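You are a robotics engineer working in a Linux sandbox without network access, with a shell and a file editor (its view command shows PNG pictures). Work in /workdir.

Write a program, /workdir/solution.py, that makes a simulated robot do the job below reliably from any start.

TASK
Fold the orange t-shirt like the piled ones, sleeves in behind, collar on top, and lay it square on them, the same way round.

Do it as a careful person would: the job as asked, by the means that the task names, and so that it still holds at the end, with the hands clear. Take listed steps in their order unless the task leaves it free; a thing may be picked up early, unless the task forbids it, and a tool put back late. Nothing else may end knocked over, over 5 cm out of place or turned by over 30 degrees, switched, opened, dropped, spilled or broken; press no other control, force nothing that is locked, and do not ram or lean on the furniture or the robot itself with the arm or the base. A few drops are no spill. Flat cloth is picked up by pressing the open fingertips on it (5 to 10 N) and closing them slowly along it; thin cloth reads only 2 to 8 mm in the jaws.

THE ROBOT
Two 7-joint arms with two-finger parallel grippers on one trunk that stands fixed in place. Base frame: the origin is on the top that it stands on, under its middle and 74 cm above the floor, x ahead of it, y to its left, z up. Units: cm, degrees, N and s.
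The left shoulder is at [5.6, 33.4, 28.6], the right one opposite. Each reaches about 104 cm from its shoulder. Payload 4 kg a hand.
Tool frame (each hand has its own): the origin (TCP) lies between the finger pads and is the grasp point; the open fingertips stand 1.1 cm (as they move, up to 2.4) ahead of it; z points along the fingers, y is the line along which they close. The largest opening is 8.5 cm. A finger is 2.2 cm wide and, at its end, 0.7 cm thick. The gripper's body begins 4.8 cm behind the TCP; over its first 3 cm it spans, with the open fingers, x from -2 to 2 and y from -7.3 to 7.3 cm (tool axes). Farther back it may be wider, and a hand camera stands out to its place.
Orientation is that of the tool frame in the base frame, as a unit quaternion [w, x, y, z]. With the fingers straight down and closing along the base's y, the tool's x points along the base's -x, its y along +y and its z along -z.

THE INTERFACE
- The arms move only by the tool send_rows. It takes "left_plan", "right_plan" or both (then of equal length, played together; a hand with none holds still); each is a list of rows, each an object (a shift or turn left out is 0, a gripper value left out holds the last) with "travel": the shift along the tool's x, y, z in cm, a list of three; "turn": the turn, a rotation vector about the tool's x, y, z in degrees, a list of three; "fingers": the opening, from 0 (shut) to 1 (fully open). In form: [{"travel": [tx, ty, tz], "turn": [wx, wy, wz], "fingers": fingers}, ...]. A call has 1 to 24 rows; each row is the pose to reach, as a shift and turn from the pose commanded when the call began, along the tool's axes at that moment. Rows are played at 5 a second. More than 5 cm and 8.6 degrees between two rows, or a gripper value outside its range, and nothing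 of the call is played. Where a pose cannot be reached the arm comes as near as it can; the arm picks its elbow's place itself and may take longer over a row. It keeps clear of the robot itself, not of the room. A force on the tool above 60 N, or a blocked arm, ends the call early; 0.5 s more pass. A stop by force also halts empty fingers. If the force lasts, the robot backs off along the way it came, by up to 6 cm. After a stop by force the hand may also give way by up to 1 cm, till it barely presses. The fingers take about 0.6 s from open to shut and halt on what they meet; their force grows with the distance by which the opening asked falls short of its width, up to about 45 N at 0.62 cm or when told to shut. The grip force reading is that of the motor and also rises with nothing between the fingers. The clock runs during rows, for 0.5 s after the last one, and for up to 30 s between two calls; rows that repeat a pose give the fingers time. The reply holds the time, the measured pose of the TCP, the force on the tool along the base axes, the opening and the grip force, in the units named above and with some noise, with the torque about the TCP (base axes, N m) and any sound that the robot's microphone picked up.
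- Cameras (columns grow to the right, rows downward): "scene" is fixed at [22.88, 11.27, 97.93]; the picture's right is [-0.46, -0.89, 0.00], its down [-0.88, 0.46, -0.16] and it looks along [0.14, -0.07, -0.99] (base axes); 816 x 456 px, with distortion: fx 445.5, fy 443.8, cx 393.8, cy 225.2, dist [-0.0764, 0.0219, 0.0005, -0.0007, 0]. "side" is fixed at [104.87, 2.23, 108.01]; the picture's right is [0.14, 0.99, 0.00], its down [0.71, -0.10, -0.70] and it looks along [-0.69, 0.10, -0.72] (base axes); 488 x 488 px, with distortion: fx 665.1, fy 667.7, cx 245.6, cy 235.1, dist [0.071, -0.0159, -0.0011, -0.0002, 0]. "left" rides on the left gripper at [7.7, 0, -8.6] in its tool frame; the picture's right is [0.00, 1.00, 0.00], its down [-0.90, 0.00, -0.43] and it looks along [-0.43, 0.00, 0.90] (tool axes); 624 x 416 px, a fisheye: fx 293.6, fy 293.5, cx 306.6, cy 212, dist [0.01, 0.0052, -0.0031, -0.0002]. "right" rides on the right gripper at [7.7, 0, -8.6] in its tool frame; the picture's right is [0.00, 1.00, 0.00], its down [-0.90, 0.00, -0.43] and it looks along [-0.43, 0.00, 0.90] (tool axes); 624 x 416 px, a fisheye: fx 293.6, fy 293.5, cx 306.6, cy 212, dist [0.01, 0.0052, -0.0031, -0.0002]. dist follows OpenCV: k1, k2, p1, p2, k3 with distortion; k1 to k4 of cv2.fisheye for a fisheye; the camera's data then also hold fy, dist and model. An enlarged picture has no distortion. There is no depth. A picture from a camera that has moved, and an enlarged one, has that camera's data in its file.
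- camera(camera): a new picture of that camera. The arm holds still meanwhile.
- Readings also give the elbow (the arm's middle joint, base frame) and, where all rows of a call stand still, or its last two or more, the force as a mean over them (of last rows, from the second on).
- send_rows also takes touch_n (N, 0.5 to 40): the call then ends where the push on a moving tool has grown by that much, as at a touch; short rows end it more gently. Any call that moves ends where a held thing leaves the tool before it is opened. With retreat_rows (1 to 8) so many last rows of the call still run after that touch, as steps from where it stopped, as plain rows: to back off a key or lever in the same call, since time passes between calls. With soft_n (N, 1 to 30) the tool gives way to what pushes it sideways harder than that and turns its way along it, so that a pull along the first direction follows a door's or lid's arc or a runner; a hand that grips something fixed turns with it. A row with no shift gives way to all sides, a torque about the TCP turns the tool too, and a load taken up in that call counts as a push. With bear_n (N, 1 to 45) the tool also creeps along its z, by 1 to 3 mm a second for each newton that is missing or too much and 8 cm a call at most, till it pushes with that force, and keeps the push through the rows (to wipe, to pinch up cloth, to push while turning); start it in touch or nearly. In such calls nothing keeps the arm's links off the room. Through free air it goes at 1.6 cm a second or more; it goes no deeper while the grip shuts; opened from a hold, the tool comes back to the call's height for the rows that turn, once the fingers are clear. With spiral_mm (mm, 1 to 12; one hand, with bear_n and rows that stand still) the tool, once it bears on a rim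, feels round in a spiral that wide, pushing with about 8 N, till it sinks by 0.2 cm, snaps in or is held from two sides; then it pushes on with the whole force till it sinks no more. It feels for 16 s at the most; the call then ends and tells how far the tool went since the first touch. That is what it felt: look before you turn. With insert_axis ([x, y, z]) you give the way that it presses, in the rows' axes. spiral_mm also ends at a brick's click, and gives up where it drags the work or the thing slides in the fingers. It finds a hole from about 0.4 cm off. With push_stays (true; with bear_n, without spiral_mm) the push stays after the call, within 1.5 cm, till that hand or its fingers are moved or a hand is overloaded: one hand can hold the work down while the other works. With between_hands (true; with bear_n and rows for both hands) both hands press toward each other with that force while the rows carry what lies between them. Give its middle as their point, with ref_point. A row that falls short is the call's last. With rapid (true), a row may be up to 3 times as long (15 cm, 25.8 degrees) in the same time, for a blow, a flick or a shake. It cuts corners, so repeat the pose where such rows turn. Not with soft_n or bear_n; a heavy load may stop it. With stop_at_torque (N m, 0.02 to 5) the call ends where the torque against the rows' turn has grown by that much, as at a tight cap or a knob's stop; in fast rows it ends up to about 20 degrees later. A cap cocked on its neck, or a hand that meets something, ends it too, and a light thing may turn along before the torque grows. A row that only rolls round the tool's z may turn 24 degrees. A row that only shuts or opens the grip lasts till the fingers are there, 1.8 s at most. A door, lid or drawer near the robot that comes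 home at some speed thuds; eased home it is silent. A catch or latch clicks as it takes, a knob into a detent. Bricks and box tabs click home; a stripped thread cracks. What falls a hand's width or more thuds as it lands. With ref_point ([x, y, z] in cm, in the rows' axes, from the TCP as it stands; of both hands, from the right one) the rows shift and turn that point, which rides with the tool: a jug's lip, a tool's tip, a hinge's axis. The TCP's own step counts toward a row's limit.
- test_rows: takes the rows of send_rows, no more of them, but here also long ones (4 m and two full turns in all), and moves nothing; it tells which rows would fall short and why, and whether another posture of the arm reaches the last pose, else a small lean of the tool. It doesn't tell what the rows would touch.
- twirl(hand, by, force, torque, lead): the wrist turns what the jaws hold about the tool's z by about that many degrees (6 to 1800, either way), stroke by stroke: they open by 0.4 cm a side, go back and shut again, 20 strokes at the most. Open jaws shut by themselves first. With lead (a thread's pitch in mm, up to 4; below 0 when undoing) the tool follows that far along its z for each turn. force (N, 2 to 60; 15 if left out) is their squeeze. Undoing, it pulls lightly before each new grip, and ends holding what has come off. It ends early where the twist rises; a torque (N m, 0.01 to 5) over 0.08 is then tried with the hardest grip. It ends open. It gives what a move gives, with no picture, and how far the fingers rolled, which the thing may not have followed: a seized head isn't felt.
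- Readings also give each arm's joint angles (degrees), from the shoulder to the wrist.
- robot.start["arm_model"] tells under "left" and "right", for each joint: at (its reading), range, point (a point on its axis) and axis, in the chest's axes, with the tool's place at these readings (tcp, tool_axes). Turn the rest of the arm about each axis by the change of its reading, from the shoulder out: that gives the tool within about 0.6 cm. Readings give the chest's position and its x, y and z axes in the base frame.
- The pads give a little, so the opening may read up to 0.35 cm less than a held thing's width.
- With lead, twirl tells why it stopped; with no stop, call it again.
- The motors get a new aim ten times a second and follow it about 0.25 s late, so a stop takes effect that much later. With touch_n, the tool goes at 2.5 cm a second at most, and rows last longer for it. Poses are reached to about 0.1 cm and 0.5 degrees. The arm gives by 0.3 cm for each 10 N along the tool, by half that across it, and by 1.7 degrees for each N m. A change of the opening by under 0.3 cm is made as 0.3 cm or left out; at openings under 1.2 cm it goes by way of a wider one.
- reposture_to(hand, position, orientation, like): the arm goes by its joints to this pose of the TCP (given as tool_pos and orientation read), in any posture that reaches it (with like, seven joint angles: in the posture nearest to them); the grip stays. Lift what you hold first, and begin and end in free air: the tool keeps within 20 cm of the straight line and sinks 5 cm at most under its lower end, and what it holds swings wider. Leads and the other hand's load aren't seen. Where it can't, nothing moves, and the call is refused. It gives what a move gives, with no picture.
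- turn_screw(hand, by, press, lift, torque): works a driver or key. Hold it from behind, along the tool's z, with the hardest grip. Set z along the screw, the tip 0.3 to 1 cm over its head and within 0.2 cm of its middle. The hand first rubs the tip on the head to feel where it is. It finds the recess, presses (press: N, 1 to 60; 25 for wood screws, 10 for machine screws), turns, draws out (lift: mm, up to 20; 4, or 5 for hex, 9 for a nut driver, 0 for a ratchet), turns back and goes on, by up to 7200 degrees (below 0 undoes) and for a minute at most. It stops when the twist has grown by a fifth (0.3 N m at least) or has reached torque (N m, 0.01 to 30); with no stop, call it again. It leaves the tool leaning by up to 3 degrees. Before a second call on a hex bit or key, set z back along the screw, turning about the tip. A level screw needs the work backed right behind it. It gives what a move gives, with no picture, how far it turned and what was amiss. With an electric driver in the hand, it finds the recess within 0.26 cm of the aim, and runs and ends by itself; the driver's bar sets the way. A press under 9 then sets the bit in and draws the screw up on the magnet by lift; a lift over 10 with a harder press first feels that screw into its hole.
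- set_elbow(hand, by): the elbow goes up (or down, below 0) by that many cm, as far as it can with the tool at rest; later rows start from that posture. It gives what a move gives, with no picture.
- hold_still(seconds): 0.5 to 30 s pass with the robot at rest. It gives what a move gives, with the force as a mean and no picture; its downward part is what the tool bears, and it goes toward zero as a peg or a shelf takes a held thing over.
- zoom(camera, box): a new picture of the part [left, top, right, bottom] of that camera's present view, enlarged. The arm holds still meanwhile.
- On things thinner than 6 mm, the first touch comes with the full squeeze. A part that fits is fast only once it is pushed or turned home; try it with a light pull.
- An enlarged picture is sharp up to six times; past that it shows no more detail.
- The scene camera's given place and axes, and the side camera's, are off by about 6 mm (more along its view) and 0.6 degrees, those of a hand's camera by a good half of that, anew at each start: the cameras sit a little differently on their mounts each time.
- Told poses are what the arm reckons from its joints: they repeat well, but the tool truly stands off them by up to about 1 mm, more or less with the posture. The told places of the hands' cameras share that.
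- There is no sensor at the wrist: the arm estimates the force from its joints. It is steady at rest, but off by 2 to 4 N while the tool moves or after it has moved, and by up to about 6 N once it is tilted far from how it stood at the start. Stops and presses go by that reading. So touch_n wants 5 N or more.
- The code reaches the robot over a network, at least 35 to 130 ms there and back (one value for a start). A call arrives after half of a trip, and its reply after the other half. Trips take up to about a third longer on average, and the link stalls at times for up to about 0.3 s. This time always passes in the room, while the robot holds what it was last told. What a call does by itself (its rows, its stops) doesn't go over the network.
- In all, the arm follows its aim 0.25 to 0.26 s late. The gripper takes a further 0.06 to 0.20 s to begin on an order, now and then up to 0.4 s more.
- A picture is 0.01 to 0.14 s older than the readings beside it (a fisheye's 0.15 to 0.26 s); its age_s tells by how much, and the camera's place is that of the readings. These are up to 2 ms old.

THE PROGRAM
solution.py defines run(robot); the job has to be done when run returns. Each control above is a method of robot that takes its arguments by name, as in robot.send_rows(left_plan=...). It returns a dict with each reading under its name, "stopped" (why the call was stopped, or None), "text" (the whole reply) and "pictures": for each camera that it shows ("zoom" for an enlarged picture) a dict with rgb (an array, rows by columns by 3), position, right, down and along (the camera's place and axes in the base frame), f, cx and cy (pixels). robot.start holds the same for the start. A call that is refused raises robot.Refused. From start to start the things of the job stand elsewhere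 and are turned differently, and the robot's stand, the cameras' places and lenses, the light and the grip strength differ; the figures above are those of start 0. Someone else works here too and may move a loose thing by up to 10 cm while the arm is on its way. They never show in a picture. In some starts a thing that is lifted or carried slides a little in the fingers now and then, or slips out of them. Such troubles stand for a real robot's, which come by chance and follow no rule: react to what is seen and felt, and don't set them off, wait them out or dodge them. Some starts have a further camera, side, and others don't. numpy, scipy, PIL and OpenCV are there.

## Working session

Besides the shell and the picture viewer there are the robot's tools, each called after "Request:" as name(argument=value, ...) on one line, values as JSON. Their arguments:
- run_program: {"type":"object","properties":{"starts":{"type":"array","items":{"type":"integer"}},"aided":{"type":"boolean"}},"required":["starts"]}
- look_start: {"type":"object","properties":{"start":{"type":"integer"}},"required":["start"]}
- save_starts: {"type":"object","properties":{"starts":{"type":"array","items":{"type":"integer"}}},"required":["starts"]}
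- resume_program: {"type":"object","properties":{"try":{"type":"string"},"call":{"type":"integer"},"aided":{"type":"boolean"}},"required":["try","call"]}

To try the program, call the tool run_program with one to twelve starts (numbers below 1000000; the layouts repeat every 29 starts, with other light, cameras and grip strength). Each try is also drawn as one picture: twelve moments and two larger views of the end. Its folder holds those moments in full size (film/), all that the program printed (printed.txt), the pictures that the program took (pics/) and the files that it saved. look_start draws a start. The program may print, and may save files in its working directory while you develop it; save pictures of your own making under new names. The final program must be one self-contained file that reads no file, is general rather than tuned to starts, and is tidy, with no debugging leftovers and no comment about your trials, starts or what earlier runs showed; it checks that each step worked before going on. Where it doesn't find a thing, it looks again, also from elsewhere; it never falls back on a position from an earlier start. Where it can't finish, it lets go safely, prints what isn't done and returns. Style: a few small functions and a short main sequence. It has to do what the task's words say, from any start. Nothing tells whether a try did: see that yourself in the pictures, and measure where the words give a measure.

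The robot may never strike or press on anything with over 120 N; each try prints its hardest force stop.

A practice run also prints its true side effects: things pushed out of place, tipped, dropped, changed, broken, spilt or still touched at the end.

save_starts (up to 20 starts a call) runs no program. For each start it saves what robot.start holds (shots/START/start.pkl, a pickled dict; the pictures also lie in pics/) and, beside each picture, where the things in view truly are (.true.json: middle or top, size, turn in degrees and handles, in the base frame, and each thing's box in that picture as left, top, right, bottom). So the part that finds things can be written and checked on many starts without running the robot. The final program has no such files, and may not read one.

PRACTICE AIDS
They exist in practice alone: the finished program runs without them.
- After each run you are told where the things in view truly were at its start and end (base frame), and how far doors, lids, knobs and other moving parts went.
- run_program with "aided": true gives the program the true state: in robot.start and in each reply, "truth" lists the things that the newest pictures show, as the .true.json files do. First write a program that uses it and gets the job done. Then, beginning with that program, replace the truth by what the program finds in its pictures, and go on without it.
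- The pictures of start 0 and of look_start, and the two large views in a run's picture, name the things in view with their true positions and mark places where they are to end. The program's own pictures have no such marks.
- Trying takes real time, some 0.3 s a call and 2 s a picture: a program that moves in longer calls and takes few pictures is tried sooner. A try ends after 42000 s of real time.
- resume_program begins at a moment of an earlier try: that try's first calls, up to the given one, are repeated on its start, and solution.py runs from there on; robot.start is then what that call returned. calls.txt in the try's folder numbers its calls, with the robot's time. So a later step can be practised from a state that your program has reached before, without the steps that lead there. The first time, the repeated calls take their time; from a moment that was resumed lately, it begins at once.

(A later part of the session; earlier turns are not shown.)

```bash
cd /workdir; ls; ls src dev; wc -l src/*; cat src/d_job.py
```

```text
dev
pics
runs
shots
solution.py
src
start0
tmp
dev:
base0.py
base1.py
bench.py
build.py
cam.py
cloth.py
e1.py
e2.py
e3.py
e4.py
edit.py
fin.py
harness.py
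ids.py
ik.py
jit.py
kin.py
lg.py
mock.py
mock0.py
mock1.py
q.py
replay.py
rows.py
sheet.py
stories.py
story.py
strips.py
tops.py
variants.py
world.py

src:
a_base.py
b_see.py
c_arm.py
d_job.py
   64 src/a_base.py
  205 src/b_see.py
  259 src/c_arm.py
  597 src/d_job.py
 1125 total


# ---------------------------------------------------------------- places

FOLD, TAPER = 8.6, 0.4  # a side is lifted that far from the middle: a little less at the collar, more at the hem
STRIP = 9.4  # how far from the middle that fold ends up
COLLAR_END, WAIST, HEM_END = -3.9, -22.3, -39.5  # where along its length the shirt is pinched for folding
HANGING = 4  # the stop of a route at which the cloth hangs ready to be laid

# Points all over the flat shirt, and over the shirt as it is trailed by one hand and laid down by two.
BODY = np.r_[NECK, -NECK, np.add.outer(np.linspace(SHOULDER.real, HEM.real, 6), np.linspace(-1j, 1j, 4) * HEM.imag).flat]
SLEEVES = np.array([-7 + 18j, -14 + 21j, -7 - 18j, -14 - 21j])
TRAILED = np.add.outer([-8j, 8j], [-12, -22, -32, -41]).ravel()
OPENED = np.r_[trace([22j, -14 + 20j, -29 + 14j, -31, -30 - 15j, -21 - 17j, -22j], 7),
               np.add.outer([-2, -15], [-9j, 0, 9j]).flat]


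class Scene:
    """The table and the pile as last seen, and the sites at which the shirt could be folded."""

    def __init__(self, pictures):
        top, self.foreign = find_table(pictures)
        self.edge, self.pile, self.pile_seen_whole, self.folding = depth_in(top), None, False, None
        self.clear = self.clearance()

    def clearance(self):
        taken = self.foreign | (np.abs(MAP[..., None] - FOOTINGS) < 6).any(2)
        return -depth_in(taken | self.on_pile(MAP))

    def on_pile(self, places, margin=0.5):
        if not self.pile:
            return np.zeros(np.shape(places), bool)
        return (np.abs(xy(self.pile.frame.local(places))) < np.array(self.pile[1:]) / 2 + margin).all(-1)

    def place_pile(self, pile):
        moved = not self.pile or abs(pile.frame.origin - self.pile.frame.origin) > 2
        self.pile = pile
        self.clear = self.clearance()
        if moved:
            self.folding = folding_sites(self)

    def note_pile(self, picture):
        """Take the pile's place from a picture; tell if it shows that, or shows the pile where it was."""
        view = read_view(picture, PILE_TOP - 1.2)
        if area(view.blue) < 200:
            return False
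        pile, whole = find_pile(view)
        if whole or not self.pile_seen_whole:
            self.place_pile(pile)
            self.pile_seen_whole = whole
        return whole or self.pile_seen_whole and self.on_pile(MAP[view.blue], 1.2).mean() > 0.95

    def sites(self):
        """All the frames worth trying on the table, in a column."""
        spots = MAP[::10, ::10][(self.edge[::10, ::10] > 0) & (self.clear[::10, ::10] > 0)]
        spots = spots[(spots.real > 8) & (np.abs(spots) < 70)]
        return Frame(*(grid.reshape(-1, 1) for grid in np.meshgrid(spots, heading(np.arange(0, 360, 10)))))

    def crowding(self, places, overhang=1.0):
        """How badly cloth at each row of places would hang over the edge or lie against something."""
        hanging, lying = over(1 - lookup(self.edge, places)) / 3, over(2.5 - lookup(self.clear, places)) / 2
        return (overhang * hanging ** 2 + lying ** 2).sum(-1)

    def straying(self, places, height):
        """How badly a hand at these places would leave the free part of the table."""
        off = over(4 - lookup(self.edge, places))
        if np.ndim(height) or height >= LOW:
            return (np.minimum(off, over(np.abs(places) - 55)) / 2) ** 2
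        return ((off + over(5 - lookup(self.clear, places)) + over(np.abs(places) - 58) / 2) / 2) ** 2

    def effort(self, left, right, height=0):
        """How awkward it is to have the hands at each row of places."""
        return (pair_cost(left, right) + self.straying(left, height) + self.straying(right, height)).sum(-1)


def promising(sites, costs, apart=9):
    """The sites with their costs, cheapest first, leaving out those much like an earlier one."""
    while np.isfinite(costs).any():
        k = np.argmin(costs)
        site = Frame(sites.origin[k, 0], sites.ahead[k, 0])
        yield costs[k], site
        alike = (np.abs(sites.origin - site.origin) < apart) & (np.abs(sites.ahead - site.ahead) < apart / 22)
        costs = np.where(alike[:, 0], np.inf, costs)


def choose_site(sites, costs, planner, tries=4):
    """The best of a few promising sites once the ways there are planned: the cost, the site and the ways."""
    results = []
    for guess, site in itertools.islice(promising(sites, costs), tries):
        if results and guess + 1.5 > cheapest(results)[0]:
            break
        cost, ways = planner(site)
        results.append((guess + cost, site, ways))
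    return cheapest(results)


def laying_stops(length, drag, spare=3):
    """Distances along a site and heights by which hanging cloth of that length is laid down on it."""
    shares = np.array([0.96, 0.72, 0.48, 0.24])
    along = np.r_[-length - drag - 2, -(length + drag) * shares, -2, 0]
    return along, np.r_[length + spare, length * shares + 0.5, 3.5, 1]


def route(hold, toward, site, stops, turn):
    """Places, angles and heights from a hold, up over the cloth that lies toward that side, to the stops at a site."""
    along, heights = stops
    peeled, shares = hold.origin + toward * heights[0] / 4, np.array([0, 1 / 3, 2 / 3])
    places = np.r_[hold.origin, peeled + shares * (site.world(along[0]) - peeled), site.world(along)]
    angles = bearing(hold.ahead) + turn * np.r_[0, shares, np.ones(len(along))]
    return places, angles, np.r_[0, 0.7 * heights[0], heights[0] + 2.5, heights[0] + 2.5, heights]


def solo_ways(hold, site, stops, twist):
    """The two ways for one hand to carry cloth by a hold, turning it either way round."""
    turn = wrap(bearing(site.ahead / hold.ahead) + twist)
    routes = [route(hold, -hold.ahead, site, stops, turn + more) for more in (0, -360 * np.sign(turn))]
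    return [make_pose(places, heights, angles) for places, angles, heights in routes]


def pair_ways(hold, toward, site, stops, left, widening=1):
    """Ways for two hands that carry cloth by the places left and -left of a hold, without crossing."""
    start, end = (wrap(bearing(frame.ahead * left / 1j)) for frame in (hold, site))
    places, angles, heights = route(hold, toward, site, stops, end - start)
    left = left * np.where(np.arange(len(places)) > HANGING, widening, 1)
    return {hand: make_pose(places + sign * left * heading(angles), heights, angles + 90)
            for hand, sign in zip(HANDS, (1, -1))}


def carrying_cost(scene, sites, stops, left):
    along, heights = (values[[0, 2, 3, 4]] for values in stops)
    return (0.7 * scene.effort(sites.world(along + left), sites.world(along - left), heights)
            + scene.effort(sites.world(left), sites.world(-left)))


def tucking_cost(scene, sites):
    """How awkward it would be to tuck in the sides of a shirt that lies at these sites."""
    collars, hems = (sites.world(end + FOLD * np.array([1j, -1j])) for end in (COLLAR_END, HEM_END))
    return np.minimum(scene.effort(collars, hems), scene.effort(hems, collars))


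def lying_cost(scene, sites):
    return scene.crowding(sites.world(BODY)) + scene.crowding(sites.world(SLEEVES), 0.2)


def folding_cost(scene, site):
    """How awkward it would be to fold a shirt that lies at a site, and to pile it."""
    piling, _ = plan_piling(scene.pile.frame, Frame(site.world(WAIST), site.ahead), STRIP - WAIST_INSET)
    return piling + tucking_cost(scene, site)


def folding_sites(scene):
    """A column of good sites to fold the shirt at, and their costs."""
    sites, left = scene.sites(), 7j * np.sign(scene.pile.frame.ahead.real)
    guesses = tucking_cost(scene, sites) + lying_cost(scene, sites)
    guesses += scene.effort(sites.world(WAIST + left), sites.world(WAIST - left))
    shortlist = [site for _, site in itertools.islice(promising(sites, guesses, 5), 80)]
    sites = Frame(*np.transpose(shortlist)[..., None])
    return sites, lying_cost(scene, sites) + [folding_cost(scene, site) for site in shortlist]


# ---------------------------------------------------------------- looking

SURVEY = (43 + 26j, 43 - 26j)


def look_pose(hand, place, height=46):
    outward = unit(place - BASE[hand])
    distance = np.clip(abs(place - BASE[hand]), 20, 60)
    lean = np.clip(distance - 27, 0, 12)
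    return make_pose(BASE[hand] + (distance + 7 - lean) * outward, height, bearing(outward), lean * outward)


def look_at(rig, place):
    """A picture of a place from the nearer hand, with the other one out of the way."""
    hand, other = sorted(HANDS, key=lambda hand: abs(place - BASE[hand]))
    rig.travel({hand: look_pose(hand, place), other: rest_pose(other)}, 8.5)
    rig.unwind(33)
    return rig.picture(hand)


def survey(rig):
    """Raise both hands and take stock of the table: the scene, and roughly where the shirt lies."""
    for hand, place in zip(HANDS, SURVEY):
        rig.settle(hand, look_pose(hand, place, 48))
    pictures = [rig.picture(hand) for hand in HANDS]
    views, scene = [read_view(picture) for picture in pictures], Scene(pictures)
    shirt, blue = max((view.shirt for view in views), key=area), max((view.blue for view in views), key=area)
    look_for_pile(rig, scene, MAP[blue].mean() if blue.any() else 30)
    if not scene.pile:
        raise Setback("the pile is nowhere to be seen")
    return scene, MAP[shirt].mean() if shirt.any() else 30


def look_for_pile(rig, scene, guess):
    """Look at the pile from one place after another; tell if its place is then certain."""
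    return any(scene.note_pile(look_at(rig, place)) for place in (guess, guess + 8j, guess - 8j, *SURVEY))


def look_for_shirt(rig, guess, height=0.4):
    """A view of the whole shirt, looked for at a guess first."""
    for place in (guess, *SURVEY, 25, 20 + 55j, 20 - 55j):
        for looks_left in (2, 1, 0):
            view = read_view(look_at(rig, place), height)
            if area(view.shirt) < 100:
                break
            if not looks_left or area(morph(view.shirt, cv2.MORPH_DILATE, 1) & ~view.seen) < 4:
                return view
            place = MAP[view.shirt].mean()
    raise Setback("the shirt is nowhere to be seen")


def check_unmoved(rig, hand, shirt, place, height):
    view = read_view(rig.picture(hand), height)
    near = view.seen & (np.abs(MAP - place) < 7)
    if area(near & (view.shirt != shirt)) > 0.25 * area(near):
        raise Setback("the shirt has been moved")


# ---------------------------------------------------------------- handling

Pinch = namedtuple("Pinch", "gape press")  # the opening and the force with which the fingers are set on the cloth
LIGHT, DEEP = Pinch(3, 6), Pinch(6, 10)  # for the top layer, and for the one below it as well
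RUB = 0.34 * np.array([1, -0.5, 0.5, -0.5, 0.5])


def pinch(rig, scene, ways, shirt, outward=0, kind=LIGHT):
    """Take hold where the low ways begin. The finger on the inner side stays put, so the cloth does too."""
    grips = {hand: way[0] for hand, way in ways.items() if way[0, 2] < LOW}
    shifts, landings = {}, {}
    for hand, grip in grips.items():
        axis, floor = heading(grip[3] + 90), PILE_TOP * scene.on_pile(place_of(grip), 1)
        shifts[hand] = make_pose(axis * (outward / axis).real * kind.gape / 2, 0, 0)
        landings[hand] = raised(grip + shifts[hand], floor + 1.1 * np.sin(np.radians(np.hypot(*grip[4:]))))
    hovering = {hand: raised(landings[hand], HOVER) if hand in grips else way[0] for hand, way in ways.items()}
    rig.travel(hovering, kind.gape)
    rig.unwind()
    for hand, grip in grips.items():
        check_unmoved(rig, hand, shirt, place_of(grip), landings[hand][2] + 0.4)
    rig.move({hand: [raised(pose, 2)] for hand, pose in landings.items()})
    press_and_close(rig, landings, shifts, kind)
    rig.holding.update(grips)
    if not all(map(rig.holds, grips)):
        raise Setback("the fingers caught no cloth")


def press_and_close(rig, landings, shifts, kind):
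    """Set the open fingertips on the cloth and close them slowly along it, rubbing a little."""
    for hand, pose in landings.items():
        rig.move({hand: [raised(pose, -pose[2] - 1)]}, touch_n=kind.press)
    shares = np.array([0.2, 0.4, 0.6, 0.85, 0.85])[:, None]
    ways = {hand: rig.pose(hand) - shares * shifts[hand] + make_pose(RUB * heading(pose[3]), 0, 0)
            for hand, pose in landings.items()}
    rig.move(ways, np.r_[np.linspace(kind.gape, 1.3, 4)[1:], 0, 0])


def carry(rig, ways, first=1, last=None, step=4.4):
    """Lead the hands through that part of their ways with the cloth held; if held up, settle the arms and go on."""
    for _ in range(2):
        rest = {hand: way[first:last] for hand, way in ways.items()}
        arrived = rig.move(rest, step=step)
        if not all(map(rig.holds, rig.holding)):
            raise Setback("the shirt is not in the fingers")
        if arrived:
            return
        rig.unwind(15)
        first += np.argmin(sum(np.linalg.norm((rest[hand] - rig.pose(hand))[:, :3], axis=1) for hand in rest))
    raise Setback("a hand was held up")


def hang(rig, ways):
    carry(rig, ways, 1, HANGING + 1)
    rig.unwind(60)


def let_go(rig, onward=0, opening=2.5):
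    """Open the hands, stroke the pinched edge flat along that way, and lift them."""
    poses = {hand: rig.pose(hand) for hand in rig.holding}
    rig.holding.clear()
    stroke = make_pose(np.array([0, 0.5, 1, 1]) * onward, [0, 0.2, 0.8, HOVER], 0)
    rig.glide({hand: pose + stroke for hand, pose in poses.items()}, opening)


def put_down(rig, scene):
    """Lower whatever is still held on a free part of the table, and let go."""
    poses = {hand: rig.pose(hand) for hand in rig.holding}
    places = [place_of(pose) for hand, pose in poses.items() if rig.holds(hand) and pose[2] > LOW]
    if places:
        room = np.minimum(scene.edge, scene.clear).clip(max=20) - over(22 - MAP.real)
        free = MAP.flat[np.argmax(room - np.abs(MAP - np.mean(places)) / 6)]
        shift = np.array([0, 1, 1]) * (free - np.mean(places))
        rig.glide({hand: make_pose(place_of(pose) + shift, [48, 48, LOW], pose[3]) for hand, pose in poses.items()})
    if poses:
        let_go(rig)


@contextlib.contextmanager
def recovering(rig, scene):
    """Try something; after a setback, say so and get the hands free."""
    try:
        yield
    except (Setback, rig.robot.Refused) as setback:
        print("Setback:", setback)
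        put_down(rig, scene)


# ---------------------------------------------------------------- spreading

NEAR_INSET, FAR_INSET = 2, 5  # how far inside its ends the trailed shirt is held
< truncated lines 361-369 >
...kup(scene.clear, ring))
    return corner_at(shirt, ring[np.argmax(score(ring) - hindrance)])


def broad_corner(scene, shirt):
    middle, rounded = MAP[shirt].mean(), depth_in(morph(shirt, cv2.MORPH_OPEN, 3))
    return outermost(scene, shirt, lambda ring: np.abs(ring - middle) + 0.8 * lookup(rounded, ring))


def next_corner(scene, shirt, held, rounds):
    """A corner to try: after a round that failed, the far end of that round or else one that was not held."""
    if not held:
        return broad_corner(scene, shirt)
    if rounds % 3:
        return outermost(scene, shirt, lambda ring: np.abs(ring - held[0]) - np.abs(ring - held[1]) / 2)
    middle = MAP[shirt].mean()
    return outermost(scene, shirt, lambda ring: np.abs(ring - middle) - over(12 - np.abs(ring - np.c_[held])).sum(0))


def draw_out(rig, scene, shirt, corner, twist):
    """Lift the shirt by a corner and trail it along the table; give the frame of that corner."""
    hold, sites, stops = Frame(corner.world(-NEAR_INSET), corner.ahead), scene.sites(), laying_stops(42, 6)
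    ends = [sites.origin, sites.world(-39)]
    costs = scene.effort(*ends[::-1 if scene.pile.frame.ahead.real < 0 else 1]) + scene.crowding(sites.world(TRAILED))
    stop_places, results = sites.world(stops[0][::2]), []
    for hand in HANDS:
        def planner(site):
            return cheapest([plan_ways({hand: way}, (0, -15, 15)) for way in solo_ways(hold, site, stops, twist)])

        carrying = reach_cost(hand, stop_places) + scene.straying(stop_places, stops[1][::2])
        results.append(choose_site(sites, costs + carrying.sum(1) + reach_cost(hand, hold.origin), planner))
    _, site, ways = cheapest(results)
    pinch(rig, scene, ways, shirt)
    hang(rig, ways)
    carry(rig, ways, HANGING + 1)
    let_go(rig)
    return site


def stretch(rig, scene, ways):
    """Draw the hands apart till the hanging cloth is taut, and fit the rest of their ways to that width."""
    def apart():
        return abs(place_of(rig.pose("left") - rig.pose("right")))

    planned = place_of(ways["left"][-1] - ways["right"][-1])
    outward = make_pose(unit(planned) * (52 - apart()) / 2, 0, 0)
    rig.move({"left": [rig.pose("left") + outward], "right": [rig.pose("right") - outward]}, touch_n=5)
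    change, results = unit(planned) * (apart() - 1) - planned, []
    for share in (0.5, 0.25, 0.75, 0, 1):
        moved = {hand: make_pose(place_of(ways[hand]) + part * change, *ways[hand].T[2:4])[HANGING:]
                 for hand, part in zip(HANDS, (share, share - 1))}
        cost, moved = plan_ways(moved)
        results.append((cost + abs(share - 0.5) + scene.effort(*(place_of(moved[hand][-1:]) for hand in HANDS)), moved))
    return cheapest(results)[1]


def opening_cost(scene, sites, stops, nearward, leftward):
    """How awkward it is to lay the opened shirt at these sites, with its near end and the left hand to those sides."""
    shoulders = [sites.world(-8 + 22 * nearward), sites.world(-23 + 8 * nearward)]
    cloth = sites.world(OPENED.real + nearward * OPENED.imag)
    far_off = sum(over(np.abs(sites.world(-13) - base) - 58)[:, 0] / 6 for base in BASE.values())
    return (carrying_cost(scene, sites, stops, 23 * leftward) + scene.crowding(cloth) + far_off ** 2
            + scene.effort(*shoulders[::1 if nearward == leftward else -1]) + 1.5 * nearward.imag)


def plan_opening(scene, near, far):
    """The best site and ways for laying the shirt down by the holds at its two ends."""
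    span, sites, stops, results = near.origin - far.origin, scene.sites(), laying_stops(32, 3), []
    for nearward, leftward in itertools.product((1j, -1j), repeat=2):
        hold, left = Frame(far.origin + span / 2, unit(span) / nearward), leftward * abs(span) / 2

        def planner(site):
            ways = pair_ways(hold, 0, site, stops, left, 46 / abs(span))
            for hand, corner in zip(HANDS, (near, far) if nearward == leftward else (far, near)):
                ways[hand][0, 3] += np.clip(bearing((corner.ahead / span) ** 2) / 2, -45, 45)
            return plan_ways(ways, (0, -20, 20))

        if pair_cost(hold.world(left), hold.world(-left)) < pair_cost(hold.world(-left), hold.world(left)) + 3:
            turning = np.abs(sites.ahead - hold.ahead)[:, 0] ** 2 / 2
            results.append(choose_site(sites, opening_cost(scene, sites, stops, nearward, leftward) + turning, planner))
    return cheapest(results)[1:]


def open_out(rig, scene, trail):
    """Take both ends of the trailed shirt, hang it taut and lay it down; give its place and the places held."""
    shirt = look_for_shirt(rig, trail.world(-20)).shirt
    near = outermost(scene, shirt, lambda ring: trail.local(ring).real - np.abs(trail.local(ring).imag) / 4)
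    far = outermost(scene, shirt, lambda ring: np.abs(ring - near.origin))
    near, far = Frame(near.world(-NEAR_INSET), near.ahead), Frame(far.world(-FAR_INSET), far.ahead)
    site, ways = plan_opening(scene, near, far)
    pinch(rig, scene, ways, shirt)
    hang(rig, ways)
    laying = stretch(rig, scene, ways)
    carry(rig, laying)
    let_go(rig, 2 * site.ahead)
    order = sorted(HANDS, key=lambda hand: abs(place_of(ways[hand][0]) - near.origin))
    return site.world(-13), [place_of(laying[hand][-1]) for hand in order]


def edge_hold(scene, shirt, frame, grip):
    """A hold for two hands just inside the cloth's edge ahead of a frame, and the local place of its left end."""
    local = frame.local(MAP[morph(shirt, cv2.MORPH_OPEN, 1)])
    score = local.real - 1.5 * over(3 - np.abs(lookup(scene.clear, frame.world(local - 1)))) ** 2
    left, right = (frame.world(local[np.argmax(score - 4 * np.abs(local.imag - side))] - grip.inset)
                   for side in (grip.across, -grip.across))
    return Frame((left + right) / 2, unit(left - right) / 1j), 1j * abs(left - right) / 2


def spread(rig, scene, shirt, frame, grip, turn_over=False):
    """Lift the shirt by one end and lay it where it can be folded; give its place."""
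    from_middle = grip.along - HEM.real / 2
    end, (flats, folding), results = np.sign(from_middle), scene.folding, []
    hold, across = edge_hold(scene, shirt, Frame(frame.origin, end * frame.ahead), grip)
    outward, hold = hold.ahead, Frame(hold.origin, -hold.ahead if turn_over else hold.ahead)
    sites, stops = Frame(flats.world(grip.along), end * flats.ahead), laying_stops(abs(from_middle) - HEM.real / 2, 3, 5)
    for left in (across, -across):
        def planner(site):
            return plan_ways(pair_ways(hold, -outward, site, stops, left), (0, -25, 25, -55, 55))

        costs = folding + carrying_cost(scene, sites, stops, left) + pair_cost(hold.world(left), hold.world(-left))
        results.append(choose_site(sites, costs, planner))
    _, site, ways = cheapest(results)
    pinch(rig, scene, ways, shirt, outward)
    hang(rig, ways)
    carry(rig, ways, HANGING + 1)
    let_go(rig, 4 * site.ahead)
    return site.world(-14)


def sleeves_aside(scene, shirt, frame):
    """Tell that no sleeve lies on the body: each one shows beside it, or hangs over the table's edge."""
    local = frame.local(MAP[shirt])
    return all(area((side * local.imag > HEM.imag + 1) & (local.real > WAIST)) > 9
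               or lookup(scene.edge, frame.world(-12 + 18j * side)) < 1 for side in (1, -1))


def ready_to_fold(scene, view, frame, lifts):
    """Tell if the flat shirt lies face up and at a good enough site; less will do after several lifts."""
    return (area(view.printed) > 10 and (lifts > 2 or sleeves_aside(scene, view.shirt, frame))
            and folding_cost(scene, frame) < scene.folding[1].min() + 10 + 10 * lifts)


def lay_flat(rig, scene, place):
    """Get the shirt to lie flat, face up, at a good site; give its frame, at the neck."""
    held, rounds, lifts = [], 0, 0
    for _ in range(10):
        view = look_for_shirt(rig, place)
        face_down = area(view.printed) < 1.5
        whole_misfit, whole = match(view.shirt, SKIRT + YOKE)
        skirt_misfit, skirt = match(view.shirt, SKIRT, hidden=scene.edge < 0.5)
        upper_misfit, upper = cheapest([match(view.shirt, edges) for edges in (UPPER_EDGE, mirrored(UPPER_EDGE))])
        flat = whole_misfit < 1 and skirt_misfit < 0.72
        if flat and ready_to_fold(scene, view, whole, lifts):
            return whole
        if flat or skirt_misfit < 0.75 and lifts % 4 < 3:
            chest_shows = skirt.local(MAP[view.shirt]).real.max() > -6
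            place = spread(rig, scene, view.shirt, whole if flat else skirt, BY_HEM, face_down and chest_shows)
            lifts += 1
        elif upper_misfit < 0.65:
            place = spread(rig, scene, view.shirt, upper, BY_SHOULDERS, face_down)
            lifts += 1
        else:
            trail = draw_out(rig, scene, view.shirt, next_corner(scene, view.shirt, held, rounds), TWISTS[rounds % 3])
            (place, held), rounds, lifts = open_out(rig, scene, trail), rounds + 1, 0
    raise Setback("the shirt would not lie flat")


# ---------------------------------------------------------------- folding

WAIST_INSET = 3.2  # how far inside its sides the strip is held
SLACK, ROLL = 0.4, 12  # while it hangs the hands close in and roll inward, which keeps the tucked sides in
LAST_STOP = -9.5  # where along the pile the waist is set down
ROUNDING = 1.1  # by how much a folded shirt is larger than its top looks


def shape(left, right):
    """The edges that show of a shirt that is that wide to either side of its middle."""
    hem = HEM.real + 1j * np.array([left, left, -right, -right]) + [17, 0, 0, 17]
    return [[-1.3 - 8j, *NECKLINE, -1.3 + 8j], hem]


def tuck(rig, scene, shirt, frame, side, drag):
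    """Lift one fold line till the side beyond it hangs free, and lay the line back with that side underneath."""
    outward, local = 1j * side * frame.ahead, frame.local(MAP[shirt])
    line = local.real[np.abs(local.imag - side * (FOLD - 1)) < 1]
    ends = min(np.percentile(line, 99.5) - 2.7, COLLAR_END + 1), line.min() + 2
    inward, heights = np.array([0, 4.2, 14, 7, -drag]), [0, 10.4, 16, 8, 1.2]
    ways = [make_pose(frame.world(end + 1j * side * fold) - inward * outward, heights, bearing(frame.ahead))
            for end, fold in zip(ends, (FOLD - TAPER, FOLD + TAPER))]
    _, ways = cheapest([plan_ways(dict(zip(order, ways)), (0, -12, 12)) for order in (HANDS, HANDS[::-1])])
    pinch(rig, scene, ways, shirt)
    carry(rig, ways, 1, 3)
    carry(rig, ways, 3, step=3)
    let_go(rig, outward)


def plan_piling(pile, hold, across):
    """The cost and the ways of bringing a strip onto the pile, held that far to either side of its waist."""
    length, shares = -WAIST - 1, np.array([1, 1, 0.5, 0])
    stops = LAST_STOP + length * shares, PILE_TOP + length * shares + [3, 0, 1.2, 2.4]
    ways = pair_ways(hold, 0, pile, stops, 1j * across * np.sign(pile.ahead.real))
    inward = np.r_[0, np.ones(len(shares) + 2), 0] * unit(place_of(ways["right"] - ways["left"]))
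    closing_in = make_pose(SLACK * inward, 0, 0, ROLL * inward)
    return plan_ways({"left": ways["left"] + closing_in, "right": ways["right"] - closing_in}, (0,), range(-40, 41, 10))


def pile_up(rig, scene, shirt, strip):
    """Lift the strip by its waist, so that it hangs doubled, and lay it on the pile with the collar half on top."""
    if not look_for_pile(rig, scene, scene.pile.frame.origin):
        raise Setback("the pile is not in full view")
    waist, local = strip.length / 2 + WAIST, strip.frame.local(MAP[shirt])
    low, high = np.percentile(local.imag[np.abs(local.real - waist) < 2], [1, 99])
    hold = Frame(strip.frame.world(waist + 0.5j * (low + high)), strip.frame.ahead)
    _, ways = plan_piling(scene.pile.frame, hold, (high - low) / 2 - WAIST_INSET)
    pinch(rig, scene, ways, shirt, kind=DEEP)
    hang(rig, ways)
    carry(rig, ways, HANGING + 1, step=2.5)
    let_go(rig, 0, 3.5)


def fold_and_pile(rig, scene, frame):
    """Tuck both sides under, sleeves and all, till nothing stands out; then double the strip onto the pile."""
    widths = {1: HEM.imag, -1: HEM.imag}
    for _ in range(6):
        shirt = look_for_shirt(rig, frame.world(-20), 0.6).shirt
        misfit, frame = match(shirt, shape(*widths.values()), frame)
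        if misfit > 1.4:
            break
        across = frame.local(MAP[shirt]).imag
        standing_out = [side for side in widths if (side * across).max() > STRIP + 1.6]
        with recovering(rig, scene):
            if not standing_out:
                return pile_up(rig, scene, shirt, box_round(shirt, frame.ahead))
            side = max(standing_out, key=widths.get)
            tuck(rig, scene, shirt, frame, side, drag=1 if widths[-side] > STRIP else 0)
            widths[side] = STRIP
    raise Setback("the shirt is out of shape")


def flaws_of(view, pile):
    """What may be amiss with the piled shirt, each as a share of what would still pass."""
    ring, emblem = pile.frame.local(outline(view.shirt)), pile.frame.local(MAP[view.printed])
    overhangs = np.array([xy(ring).max(0), -xy(ring).min(0)]) - (np.array(pile[1:]) + ROUNDING) / 2
    flanks = [side * ring.imag[(side * ring.imag > 5) & (np.abs(ring.real) < 9)] for side in (1, -1)]
    return {"its edges are off those of the pile": np.abs(overhangs).max() / 2.5,
            "its size is not that of the others": np.abs(overhangs.sum(0)).max() / 2.5,
            "something sticks out": max(flank.max() - np.median(flank) if len(flank) else 9 for flank in flanks) / 1.5,
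            "it is not square": (1 - area(view.shirt) / np.ptp(xy(ring), axis=0).prod()) / 0.2,
            "its front is not in the middle on top": abs(emblem.imag.mean()) / 2.5 if area(view.printed) > 20 else 9,
            "the pile shows beside it": area(view.blue) / 70}


def inspect(rig, scene):
    """A view of the piled shirt, its worst flaw and how grave that is."""
    view = look_for_shirt(rig, scene.pile.frame.origin, PILE_TOP + 1)
    return view, *max(flaws_of(view, scene.pile).items(), key=lambda flaw: flaw[1])


# ---------------------------------------------------------------- the job

LAST_REFOLD, TIME_LIMIT = 620, 900  # s


def run(robot):
    rig, scene = Rig(robot), None
    for _ in range(12):
        with recovering(rig, scene):
            if not scene:
                scene, place = survey(rig)
                continue
            fold_and_pile(rig, scene, lay_flat(rig, scene, place))
            view, flaw, gravity = inspect(rig, scene)
            if gravity < 1:
                return print("The shirt lies folded on the pile.")
            if rig.state["time_s"] > LAST_REFOLD:
                return print("Not done: the shirt lies on the pile, but", flaw)
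            print("Folding again:", flaw)
            place = spread(rig, scene, view.shirt, box_round(view.shirt, scene.pile.frame.ahead).frame, BY_NECK)
        if rig.state["time_s"] > TIME_LIMIT:
            break
    print("Not done: the shirt is not folded on the pile.")
```

```bash
cd /workdir; cat src/a_base.py src/b_see.py; sed -n 358,372p src/d_job.py
```

```text
"""Fold the orange t-shirt like the piled ones and lay it square on them.

Places on the table are complex numbers (x + iy, cm) and directions are unit complex numbers.
A tool pose is [x, y, z, yaw, lean x, lean y]: the fingers point down but for the lean, and
yaw is the bearing of the hand's camera.
"""
import contextlib
import itertools
from collections import namedtuple

import cv2
import numpy as np
from scipy import ndimage
from scipy.spatial import cKDTree
from scipy.spatial.transform import Rotation


class Setback(Exception):
    """A step did not come out as it should."""


def heading(degrees):
    return np.exp(1j * np.radians(degrees))


def bearing(direction):
    return np.degrees(np.angle(direction))


def unit(vector):
    return vector / (np.abs(vector) + 1e-9)


def wrap(degrees):
    return (degrees + 180) % 360 - 180


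def over(value):
    return np.maximum(value, 0)


def cheapest(results):
    return min(results, key=lambda result: result[0])


def xy(places):
    return np.stack([np.real(places), np.imag(places)], -1)


def trace(corners, step=0.5):
    """Evenly spaced points along a line through the corners."""
    corners = np.asarray(corners, complex)
    along = np.r_[0, np.cumsum(np.abs(np.diff(corners)))]
    return np.interp(np.arange(step / 2, along[-1], step), along, corners)


class Frame(namedtuple("Frame", "origin ahead")):
    """A place and a direction on the table; local points are ahead + i * leftward."""

    def world(self, local):
        return self.origin + self.ahead * local

    def local(self, world):
        return (world - self.origin) / self.ahead


# ---------------------------------------------------------------- seeing

CELL = 0.25
MAP_CORNER = -20 - 90j
MAP = MAP_CORNER + CELL * (np.arange(480)[:, None] + 1j * np.arange(720))


def lookup(layer, places):
    """The values of a map layer at these places."""
    cells = np.rint(xy(np.asarray(places) - MAP_CORNER) / CELL).astype(int)
    return layer[np.clip(cells[..., 0], 0, MAP.shape[0] - 1), np.clip(cells[..., 1], 0, MAP.shape[1] - 1)]


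def disc(radius):
    size = 2 * round(radius / CELL) + 1
    return cv2.getStructuringElement(cv2.MORPH_ELLIPSE, (size, size))


def morph(mask, operation, radius):
    return cv2.morphologyEx(mask.astype(np.uint8), operation, disc(radius)) > 0


def depth_in(mask):
    """How far each cell lies inside the mask, in cm; below 0 outside."""
    inside, outside = (cv2.distanceTransform(m.astype(np.uint8), cv2.DIST_L2, 5) for m in (mask, ~mask))
    return CELL * np.clip(inside - outside - np.where(mask, 0.5, -0.5), -400, 400)


def largest(mask):
    labels, count = ndimage.label(mask)
    return labels == 1 + np.argmax(np.bincount(labels.ravel())[1:]) if count else mask


def area(mask):
    return mask.sum() * CELL ** 2


def outline(mask):
    """The points round a mask, anticlockwise."""
    ring = max(cv2.findContours(mask.astype(np.uint8), cv2.RETR_EXTERNAL, cv2.CHAIN_APPROX_NONE)[0], key=len)
    return trace(MAP[ring[:, 0, 1], ring[:, 0, 0]], CELL)


def from_above(picture, height):
    """A hand camera's picture redrawn on the map, for things at that height; black where unseen."""
    rays = np.dstack([MAP.real, MAP.imag, np.full(MAP.shape, height)]) - picture["position"]
    right, down, along = (rays @ np.asarray(picture[axis]) for axis in ("right", "down", "along"))
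    off_axis = np.hypot(right, down) + 1e-9
    angle = np.arctan2(off_axis, along)
    scale = angle * np.polyval([*picture["dist"][3::-1], 1], angle ** 2) / off_axis
    columns = np.where(angle < 1.05, right * scale * picture["f"] + picture["cx"], -9)
    rows = down * scale * picture["fy"] + picture["cy"]
    return cv2.remap(picture["rgb"], columns.astype(np.float32), rows.astype(np.float32), cv2.INTER_LINEAR)


def tints(image, blur):
    """Redness, yellowness and brightness of each cell."""
    smooth = cv2.GaussianBlur(image.astype(np.float32), (0, 0), blur / CELL)
    red, green, blue = np.log(smooth + 6).transpose(2, 0, 1)
    return red - green, green - blue, smooth.max(2)


View = namedtuple("View", "shirt printed blue seen")


def read_view(picture, height=0.4):
    """Masks of the orange shirt, its yellow print, the blue pile and all that the picture shows."""
    image = from_above(picture, height)
    redness, yellowness, brightness = tints(image, 0.2)
    seen = morph(brightness > 28, cv2.MORPH_OPEN, 0.5)
    bare = seen & (np.abs(redness - 0.2) < 0.3)
    bare_red, bare_yellow = (np.median(tint[bare]) if bare.any() else 0.2 for tint in (redness, yellowness))
    orange = seen & (redness > bare_red + 0.26)
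    if area(orange) > 50:
        orange &= redness > (bare_red + np.percentile(redness[orange], 30)) / 2 - 0.03
    printed = morph(seen & ~orange & (yellowness > bare_yellow + 0.45), cv2.MORPH_OPEN, 0.5)
    printed &= morph(orange, cv2.MORPH_DILATE, 3)
    shirt = morph(morph(orange | printed, cv2.MORPH_CLOSE, 0.5), cv2.MORPH_OPEN, 0.5)
    shirt = ndimage.binary_fill_holes(largest(shirt))
    blue = largest(morph(seen & (redness + yellowness < bare_red + bare_yellow - 0.65), cv2.MORPH_OPEN, 0.5))
    return View(shirt, printed & shirt, ndimage.binary_fill_holes(blue), seen)


def grain_of(image):
    """The run of the stripes at each cell, as a doubled angle; long where they are all parallel."""
    shade = np.log(image[..., 1].astype(np.float32) + 6)
    slope_x, slope_y = np.gradient(cv2.GaussianBlur(shade, (0, 0), 1) - cv2.GaussianBlur(shade, (0, 0), 4))
    return ndimage.gaussian_filter(unit((slope_x + 1j * slope_y) ** 2), 1.5 / CELL)


def woodiness(picture):
    """How much each cell looks like the top before the robot (-2 to 2, 0 if unknown), and its grain."""
    image, view = from_above(picture, 0), read_view(picture)
    redness, yellowness, brightness = tints(image, 0.7)
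    cloth = morph(view.shirt | view.blue, cv2.MORPH_DILATE, 4)
    known = morph(view.seen & (brightness > 55), cv2.MORPH_ERODE, 2.5) & ~cloth
    sample = known & (np.abs(MAP - 20) < 25)
    hue, grain = yellowness - 1.7 * redness, grain_of(image)
    run = unit((grain * np.abs(grain) ** 6)[sample].sum())
    score = np.clip((hue - np.percentile(hue[sample], 60)) / 0.03 + 1.2, -1, 1)
    score += np.clip(((grain / run).real - 0.45) / 0.25, -1, 1)
    return np.where(cloth, 1, score * known), run


def find_table(pictures):
    """The bare table top: the rectangle that holds the most wood, less what stands on it."""
    scores, runs = zip(*map(woodiness, pictures))
    wood, places = ((np.sum(scores, 0) - 0.3) * (MAP.real > 10))[::2, ::2].ravel(), MAP[::2, ::2].ravel()
    best = -np.inf
    for across in np.sqrt(unit(sum(runs))) * heading(np.arange(-2, 2.1)):
        ways = across * 1j ** np.arange(4)
        reach = (places / ways[:, None]).real
        least = (FOOTINGS / ways[:, None]).real.max(1) + 4
        edges = least + 20
        for side in [*range(4)] * 2:
            within = np.delete(reach < edges[:, None], side, 0).all(0) & (reach[side] > least[side])
            gain = np.cumsum(np.bincount((2 * (reach[side, within] - least[side])).astype(int), wood[within], 1))
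            edges[side] = least[side] + (1 + np.argmax(gain)) / 2
        total = wood[(reach < edges[:, None]).all(0)].sum()
        if total > best:
            best, top = total, ((MAP / ways[:, None, None]).real < edges[:, None, None]).all(0)
    foreign = ndimage.gaussian_filter(np.max(scores, 0), 2 / CELL) < 0.2
    foreign = morph(foreign & top & (MAP.real > 20), cv2.MORPH_OPEN, 4)
    return top, morph(foreign, cv2.MORPH_DILATE, 4)


Box = namedtuple("Box", "frame length width")
PILE_TOP = 4.2


def find_pile(view):
    """The top shirt of the pile, its frame pointing to the collar, and whether it is in full view."""
    middle, size, angle = cv2.minAreaRect(xy(outline(view.blue)).astype(np.float32))
    width, length = sorted(size)
    frame = Frame(complex(*middle), heading(angle + 90 * (size[1] > size[0])))
    local = frame.local(MAP[view.blue])
    central = local.real[np.abs(local.imag) < 2]
    if central.max() + central.min() > 0:
        frame = Frame(frame.origin, -frame.ahead)
    hidden = morph(view.blue, cv2.MORPH_DILATE, 1.5) & view.shirt
    return Box(frame, length, width), area(view.blue) > 0.85 * length * width and area(hidden) < 9


# The flat shirt from the middle between its neck points: toward the collar + i * across.
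NECK, SHOULDER, CUFF, ARMPIT, HEM = 5.35j, -4.2 + 14j, -12.7 + 24.3j, -17.4 + 15.3j, -41.5 + 15.3j
NECKLINE = [np.conj(NECK), -1.4 - 2.6j, -1.7, -1.4 + 2.6j, NECK]
UPPER_EDGE = [[-2 - 9.5j, *NECKLINE, SHOULDER, CUFF, -18.6 + 20.3j, ARMPIT]]
YOKE = [[-2.7 - 11j, *NECKLINE, -2.7 + 11j]]
SKIRT = [[HEM + 17, HEM, np.conj(HEM), np.conj(HEM) + 17]]


def mirrored(edges):
    return [np.conj(edge[::-1]) for edge in edges]


def frames_round(frame, shift, turn, shifts=5, turns=5):
    steps = np.linspace(-shift, shift, shifts)
    x, y, angle = (grid.reshape(-1, 1) for grid in np.meshgrid(steps, steps, np.linspace(-turn, turn, turns)))
    return Frame(frame.origin + x + 1j * y, frame.ahead * heading(angle))


def match(mask, edges, near=None, hidden=None):
    """The least misfit in cm of these anticlockwise edges on the mask's outline, and the frame in which they lie so.

    Where a map layer tells that cloth may be hidden, a miss counts for little.
    """
    lines = [trace(edge, 1.0) for edge in edges]
    inward = np.concatenate([1j * unit(np.gradient(line)) for line in lines])
    points, depth = np.concatenate(lines), depth_in(mask)
    pivot = points.mean()
    probes, wanted = np.r_[points + 0.6 * inward, points - 0.6 * inward] - pivot, np.repeat([0.6, -0.6], len(points))
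    worst = np.full(MAP.shape, 2.5) if hidden is None else np.where(hidden & (depth > -7), 0.8, 2.5)

    def best(frames, every=1):
        places = frames.world(probes[::every])
        misses = np.minimum(np.abs(lookup(depth, places) - wanted[::every]), lookup(worst, places))
        errors = np.sqrt((misses ** 2).mean(1))
        return [(errors[k], Frame(frames.origin[k, 0], frames.ahead[k, 0])) for k in np.argsort(errors)[:12]]

    if near:
        seeds = best(frames_round(Frame(near.world(pivot), near.ahead), 12, 24, 25, 13), 2)[:1]
    else:
        spots = MAP[::5, ::5][depth[::5, ::5] > -3]
        origins, angles = (grid.reshape(-1, 1) for grid in np.meshgrid(spots, np.arange(0, 360, 8)))
        seeds = best(Frame(origins, heading(angles)), 3)
    for shift, turn in ((1, 4), (0.3, 1.2)):
        seeds = [best(frames_round(frame, shift, turn))[0] for _, frame in seeds]
    error, frame = cheapest(seeds)
    return error, Frame(frame.world(-pivot), frame.ahead)


def corner_at(mask, tip):
    """A frame at a place on the mask's outline that points out of the mask."""
    return Frame(tip, unit(tip - MAP[mask & (np.abs(MAP - tip) < 5)].mean()))


def box_round(mask, ahead):
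    """The tightest box round a mask that points roughly that way."""
    directions = ahead * heading(np.arange(-20, 20.1, 0.5))
    local = xy(outline(mask) / directions[:, None])
    low, high = np.percentile(local, [2, 98], axis=1)
    k = np.argmin((high - low).prod(1))
    return Box(Frame(complex(*(high + low)[k] / 2) * directions[k], directions[k]), *(high - low)[k])
    def apart():
        return abs(place_of(rig.pose("left") - rig.pose("right")))

    planned = place_of(ways["left"][-1] - ways["right"][-1])
    outward = make_pose(unit(planned) * (52 - apart()) / 2, 0, 0)
    rig.move({"left": [rig.pose("left") + outward], "right": [rig.pose("right") - outward]}, touch_n=5)
    change, results = unit(planned) * (apart() - 1) - planned, []
    for share in (0.5, 0.25, 0.75, 0, 1):
        moved = {hand: make_pose(place_of(ways[hand]) + part * change, *ways[hand].T[2:4])[HANGING:]
                 for hand, part in zip(HANDS, (share, share - 1))}
        cost, moved = plan_ways(moved)
        results.append((cost + abs(share - 0.5) + scene.effort(*(place_of(moved[hand][-1:]) for hand in HANDS)), moved))
    return cheapest(results)[1]
```

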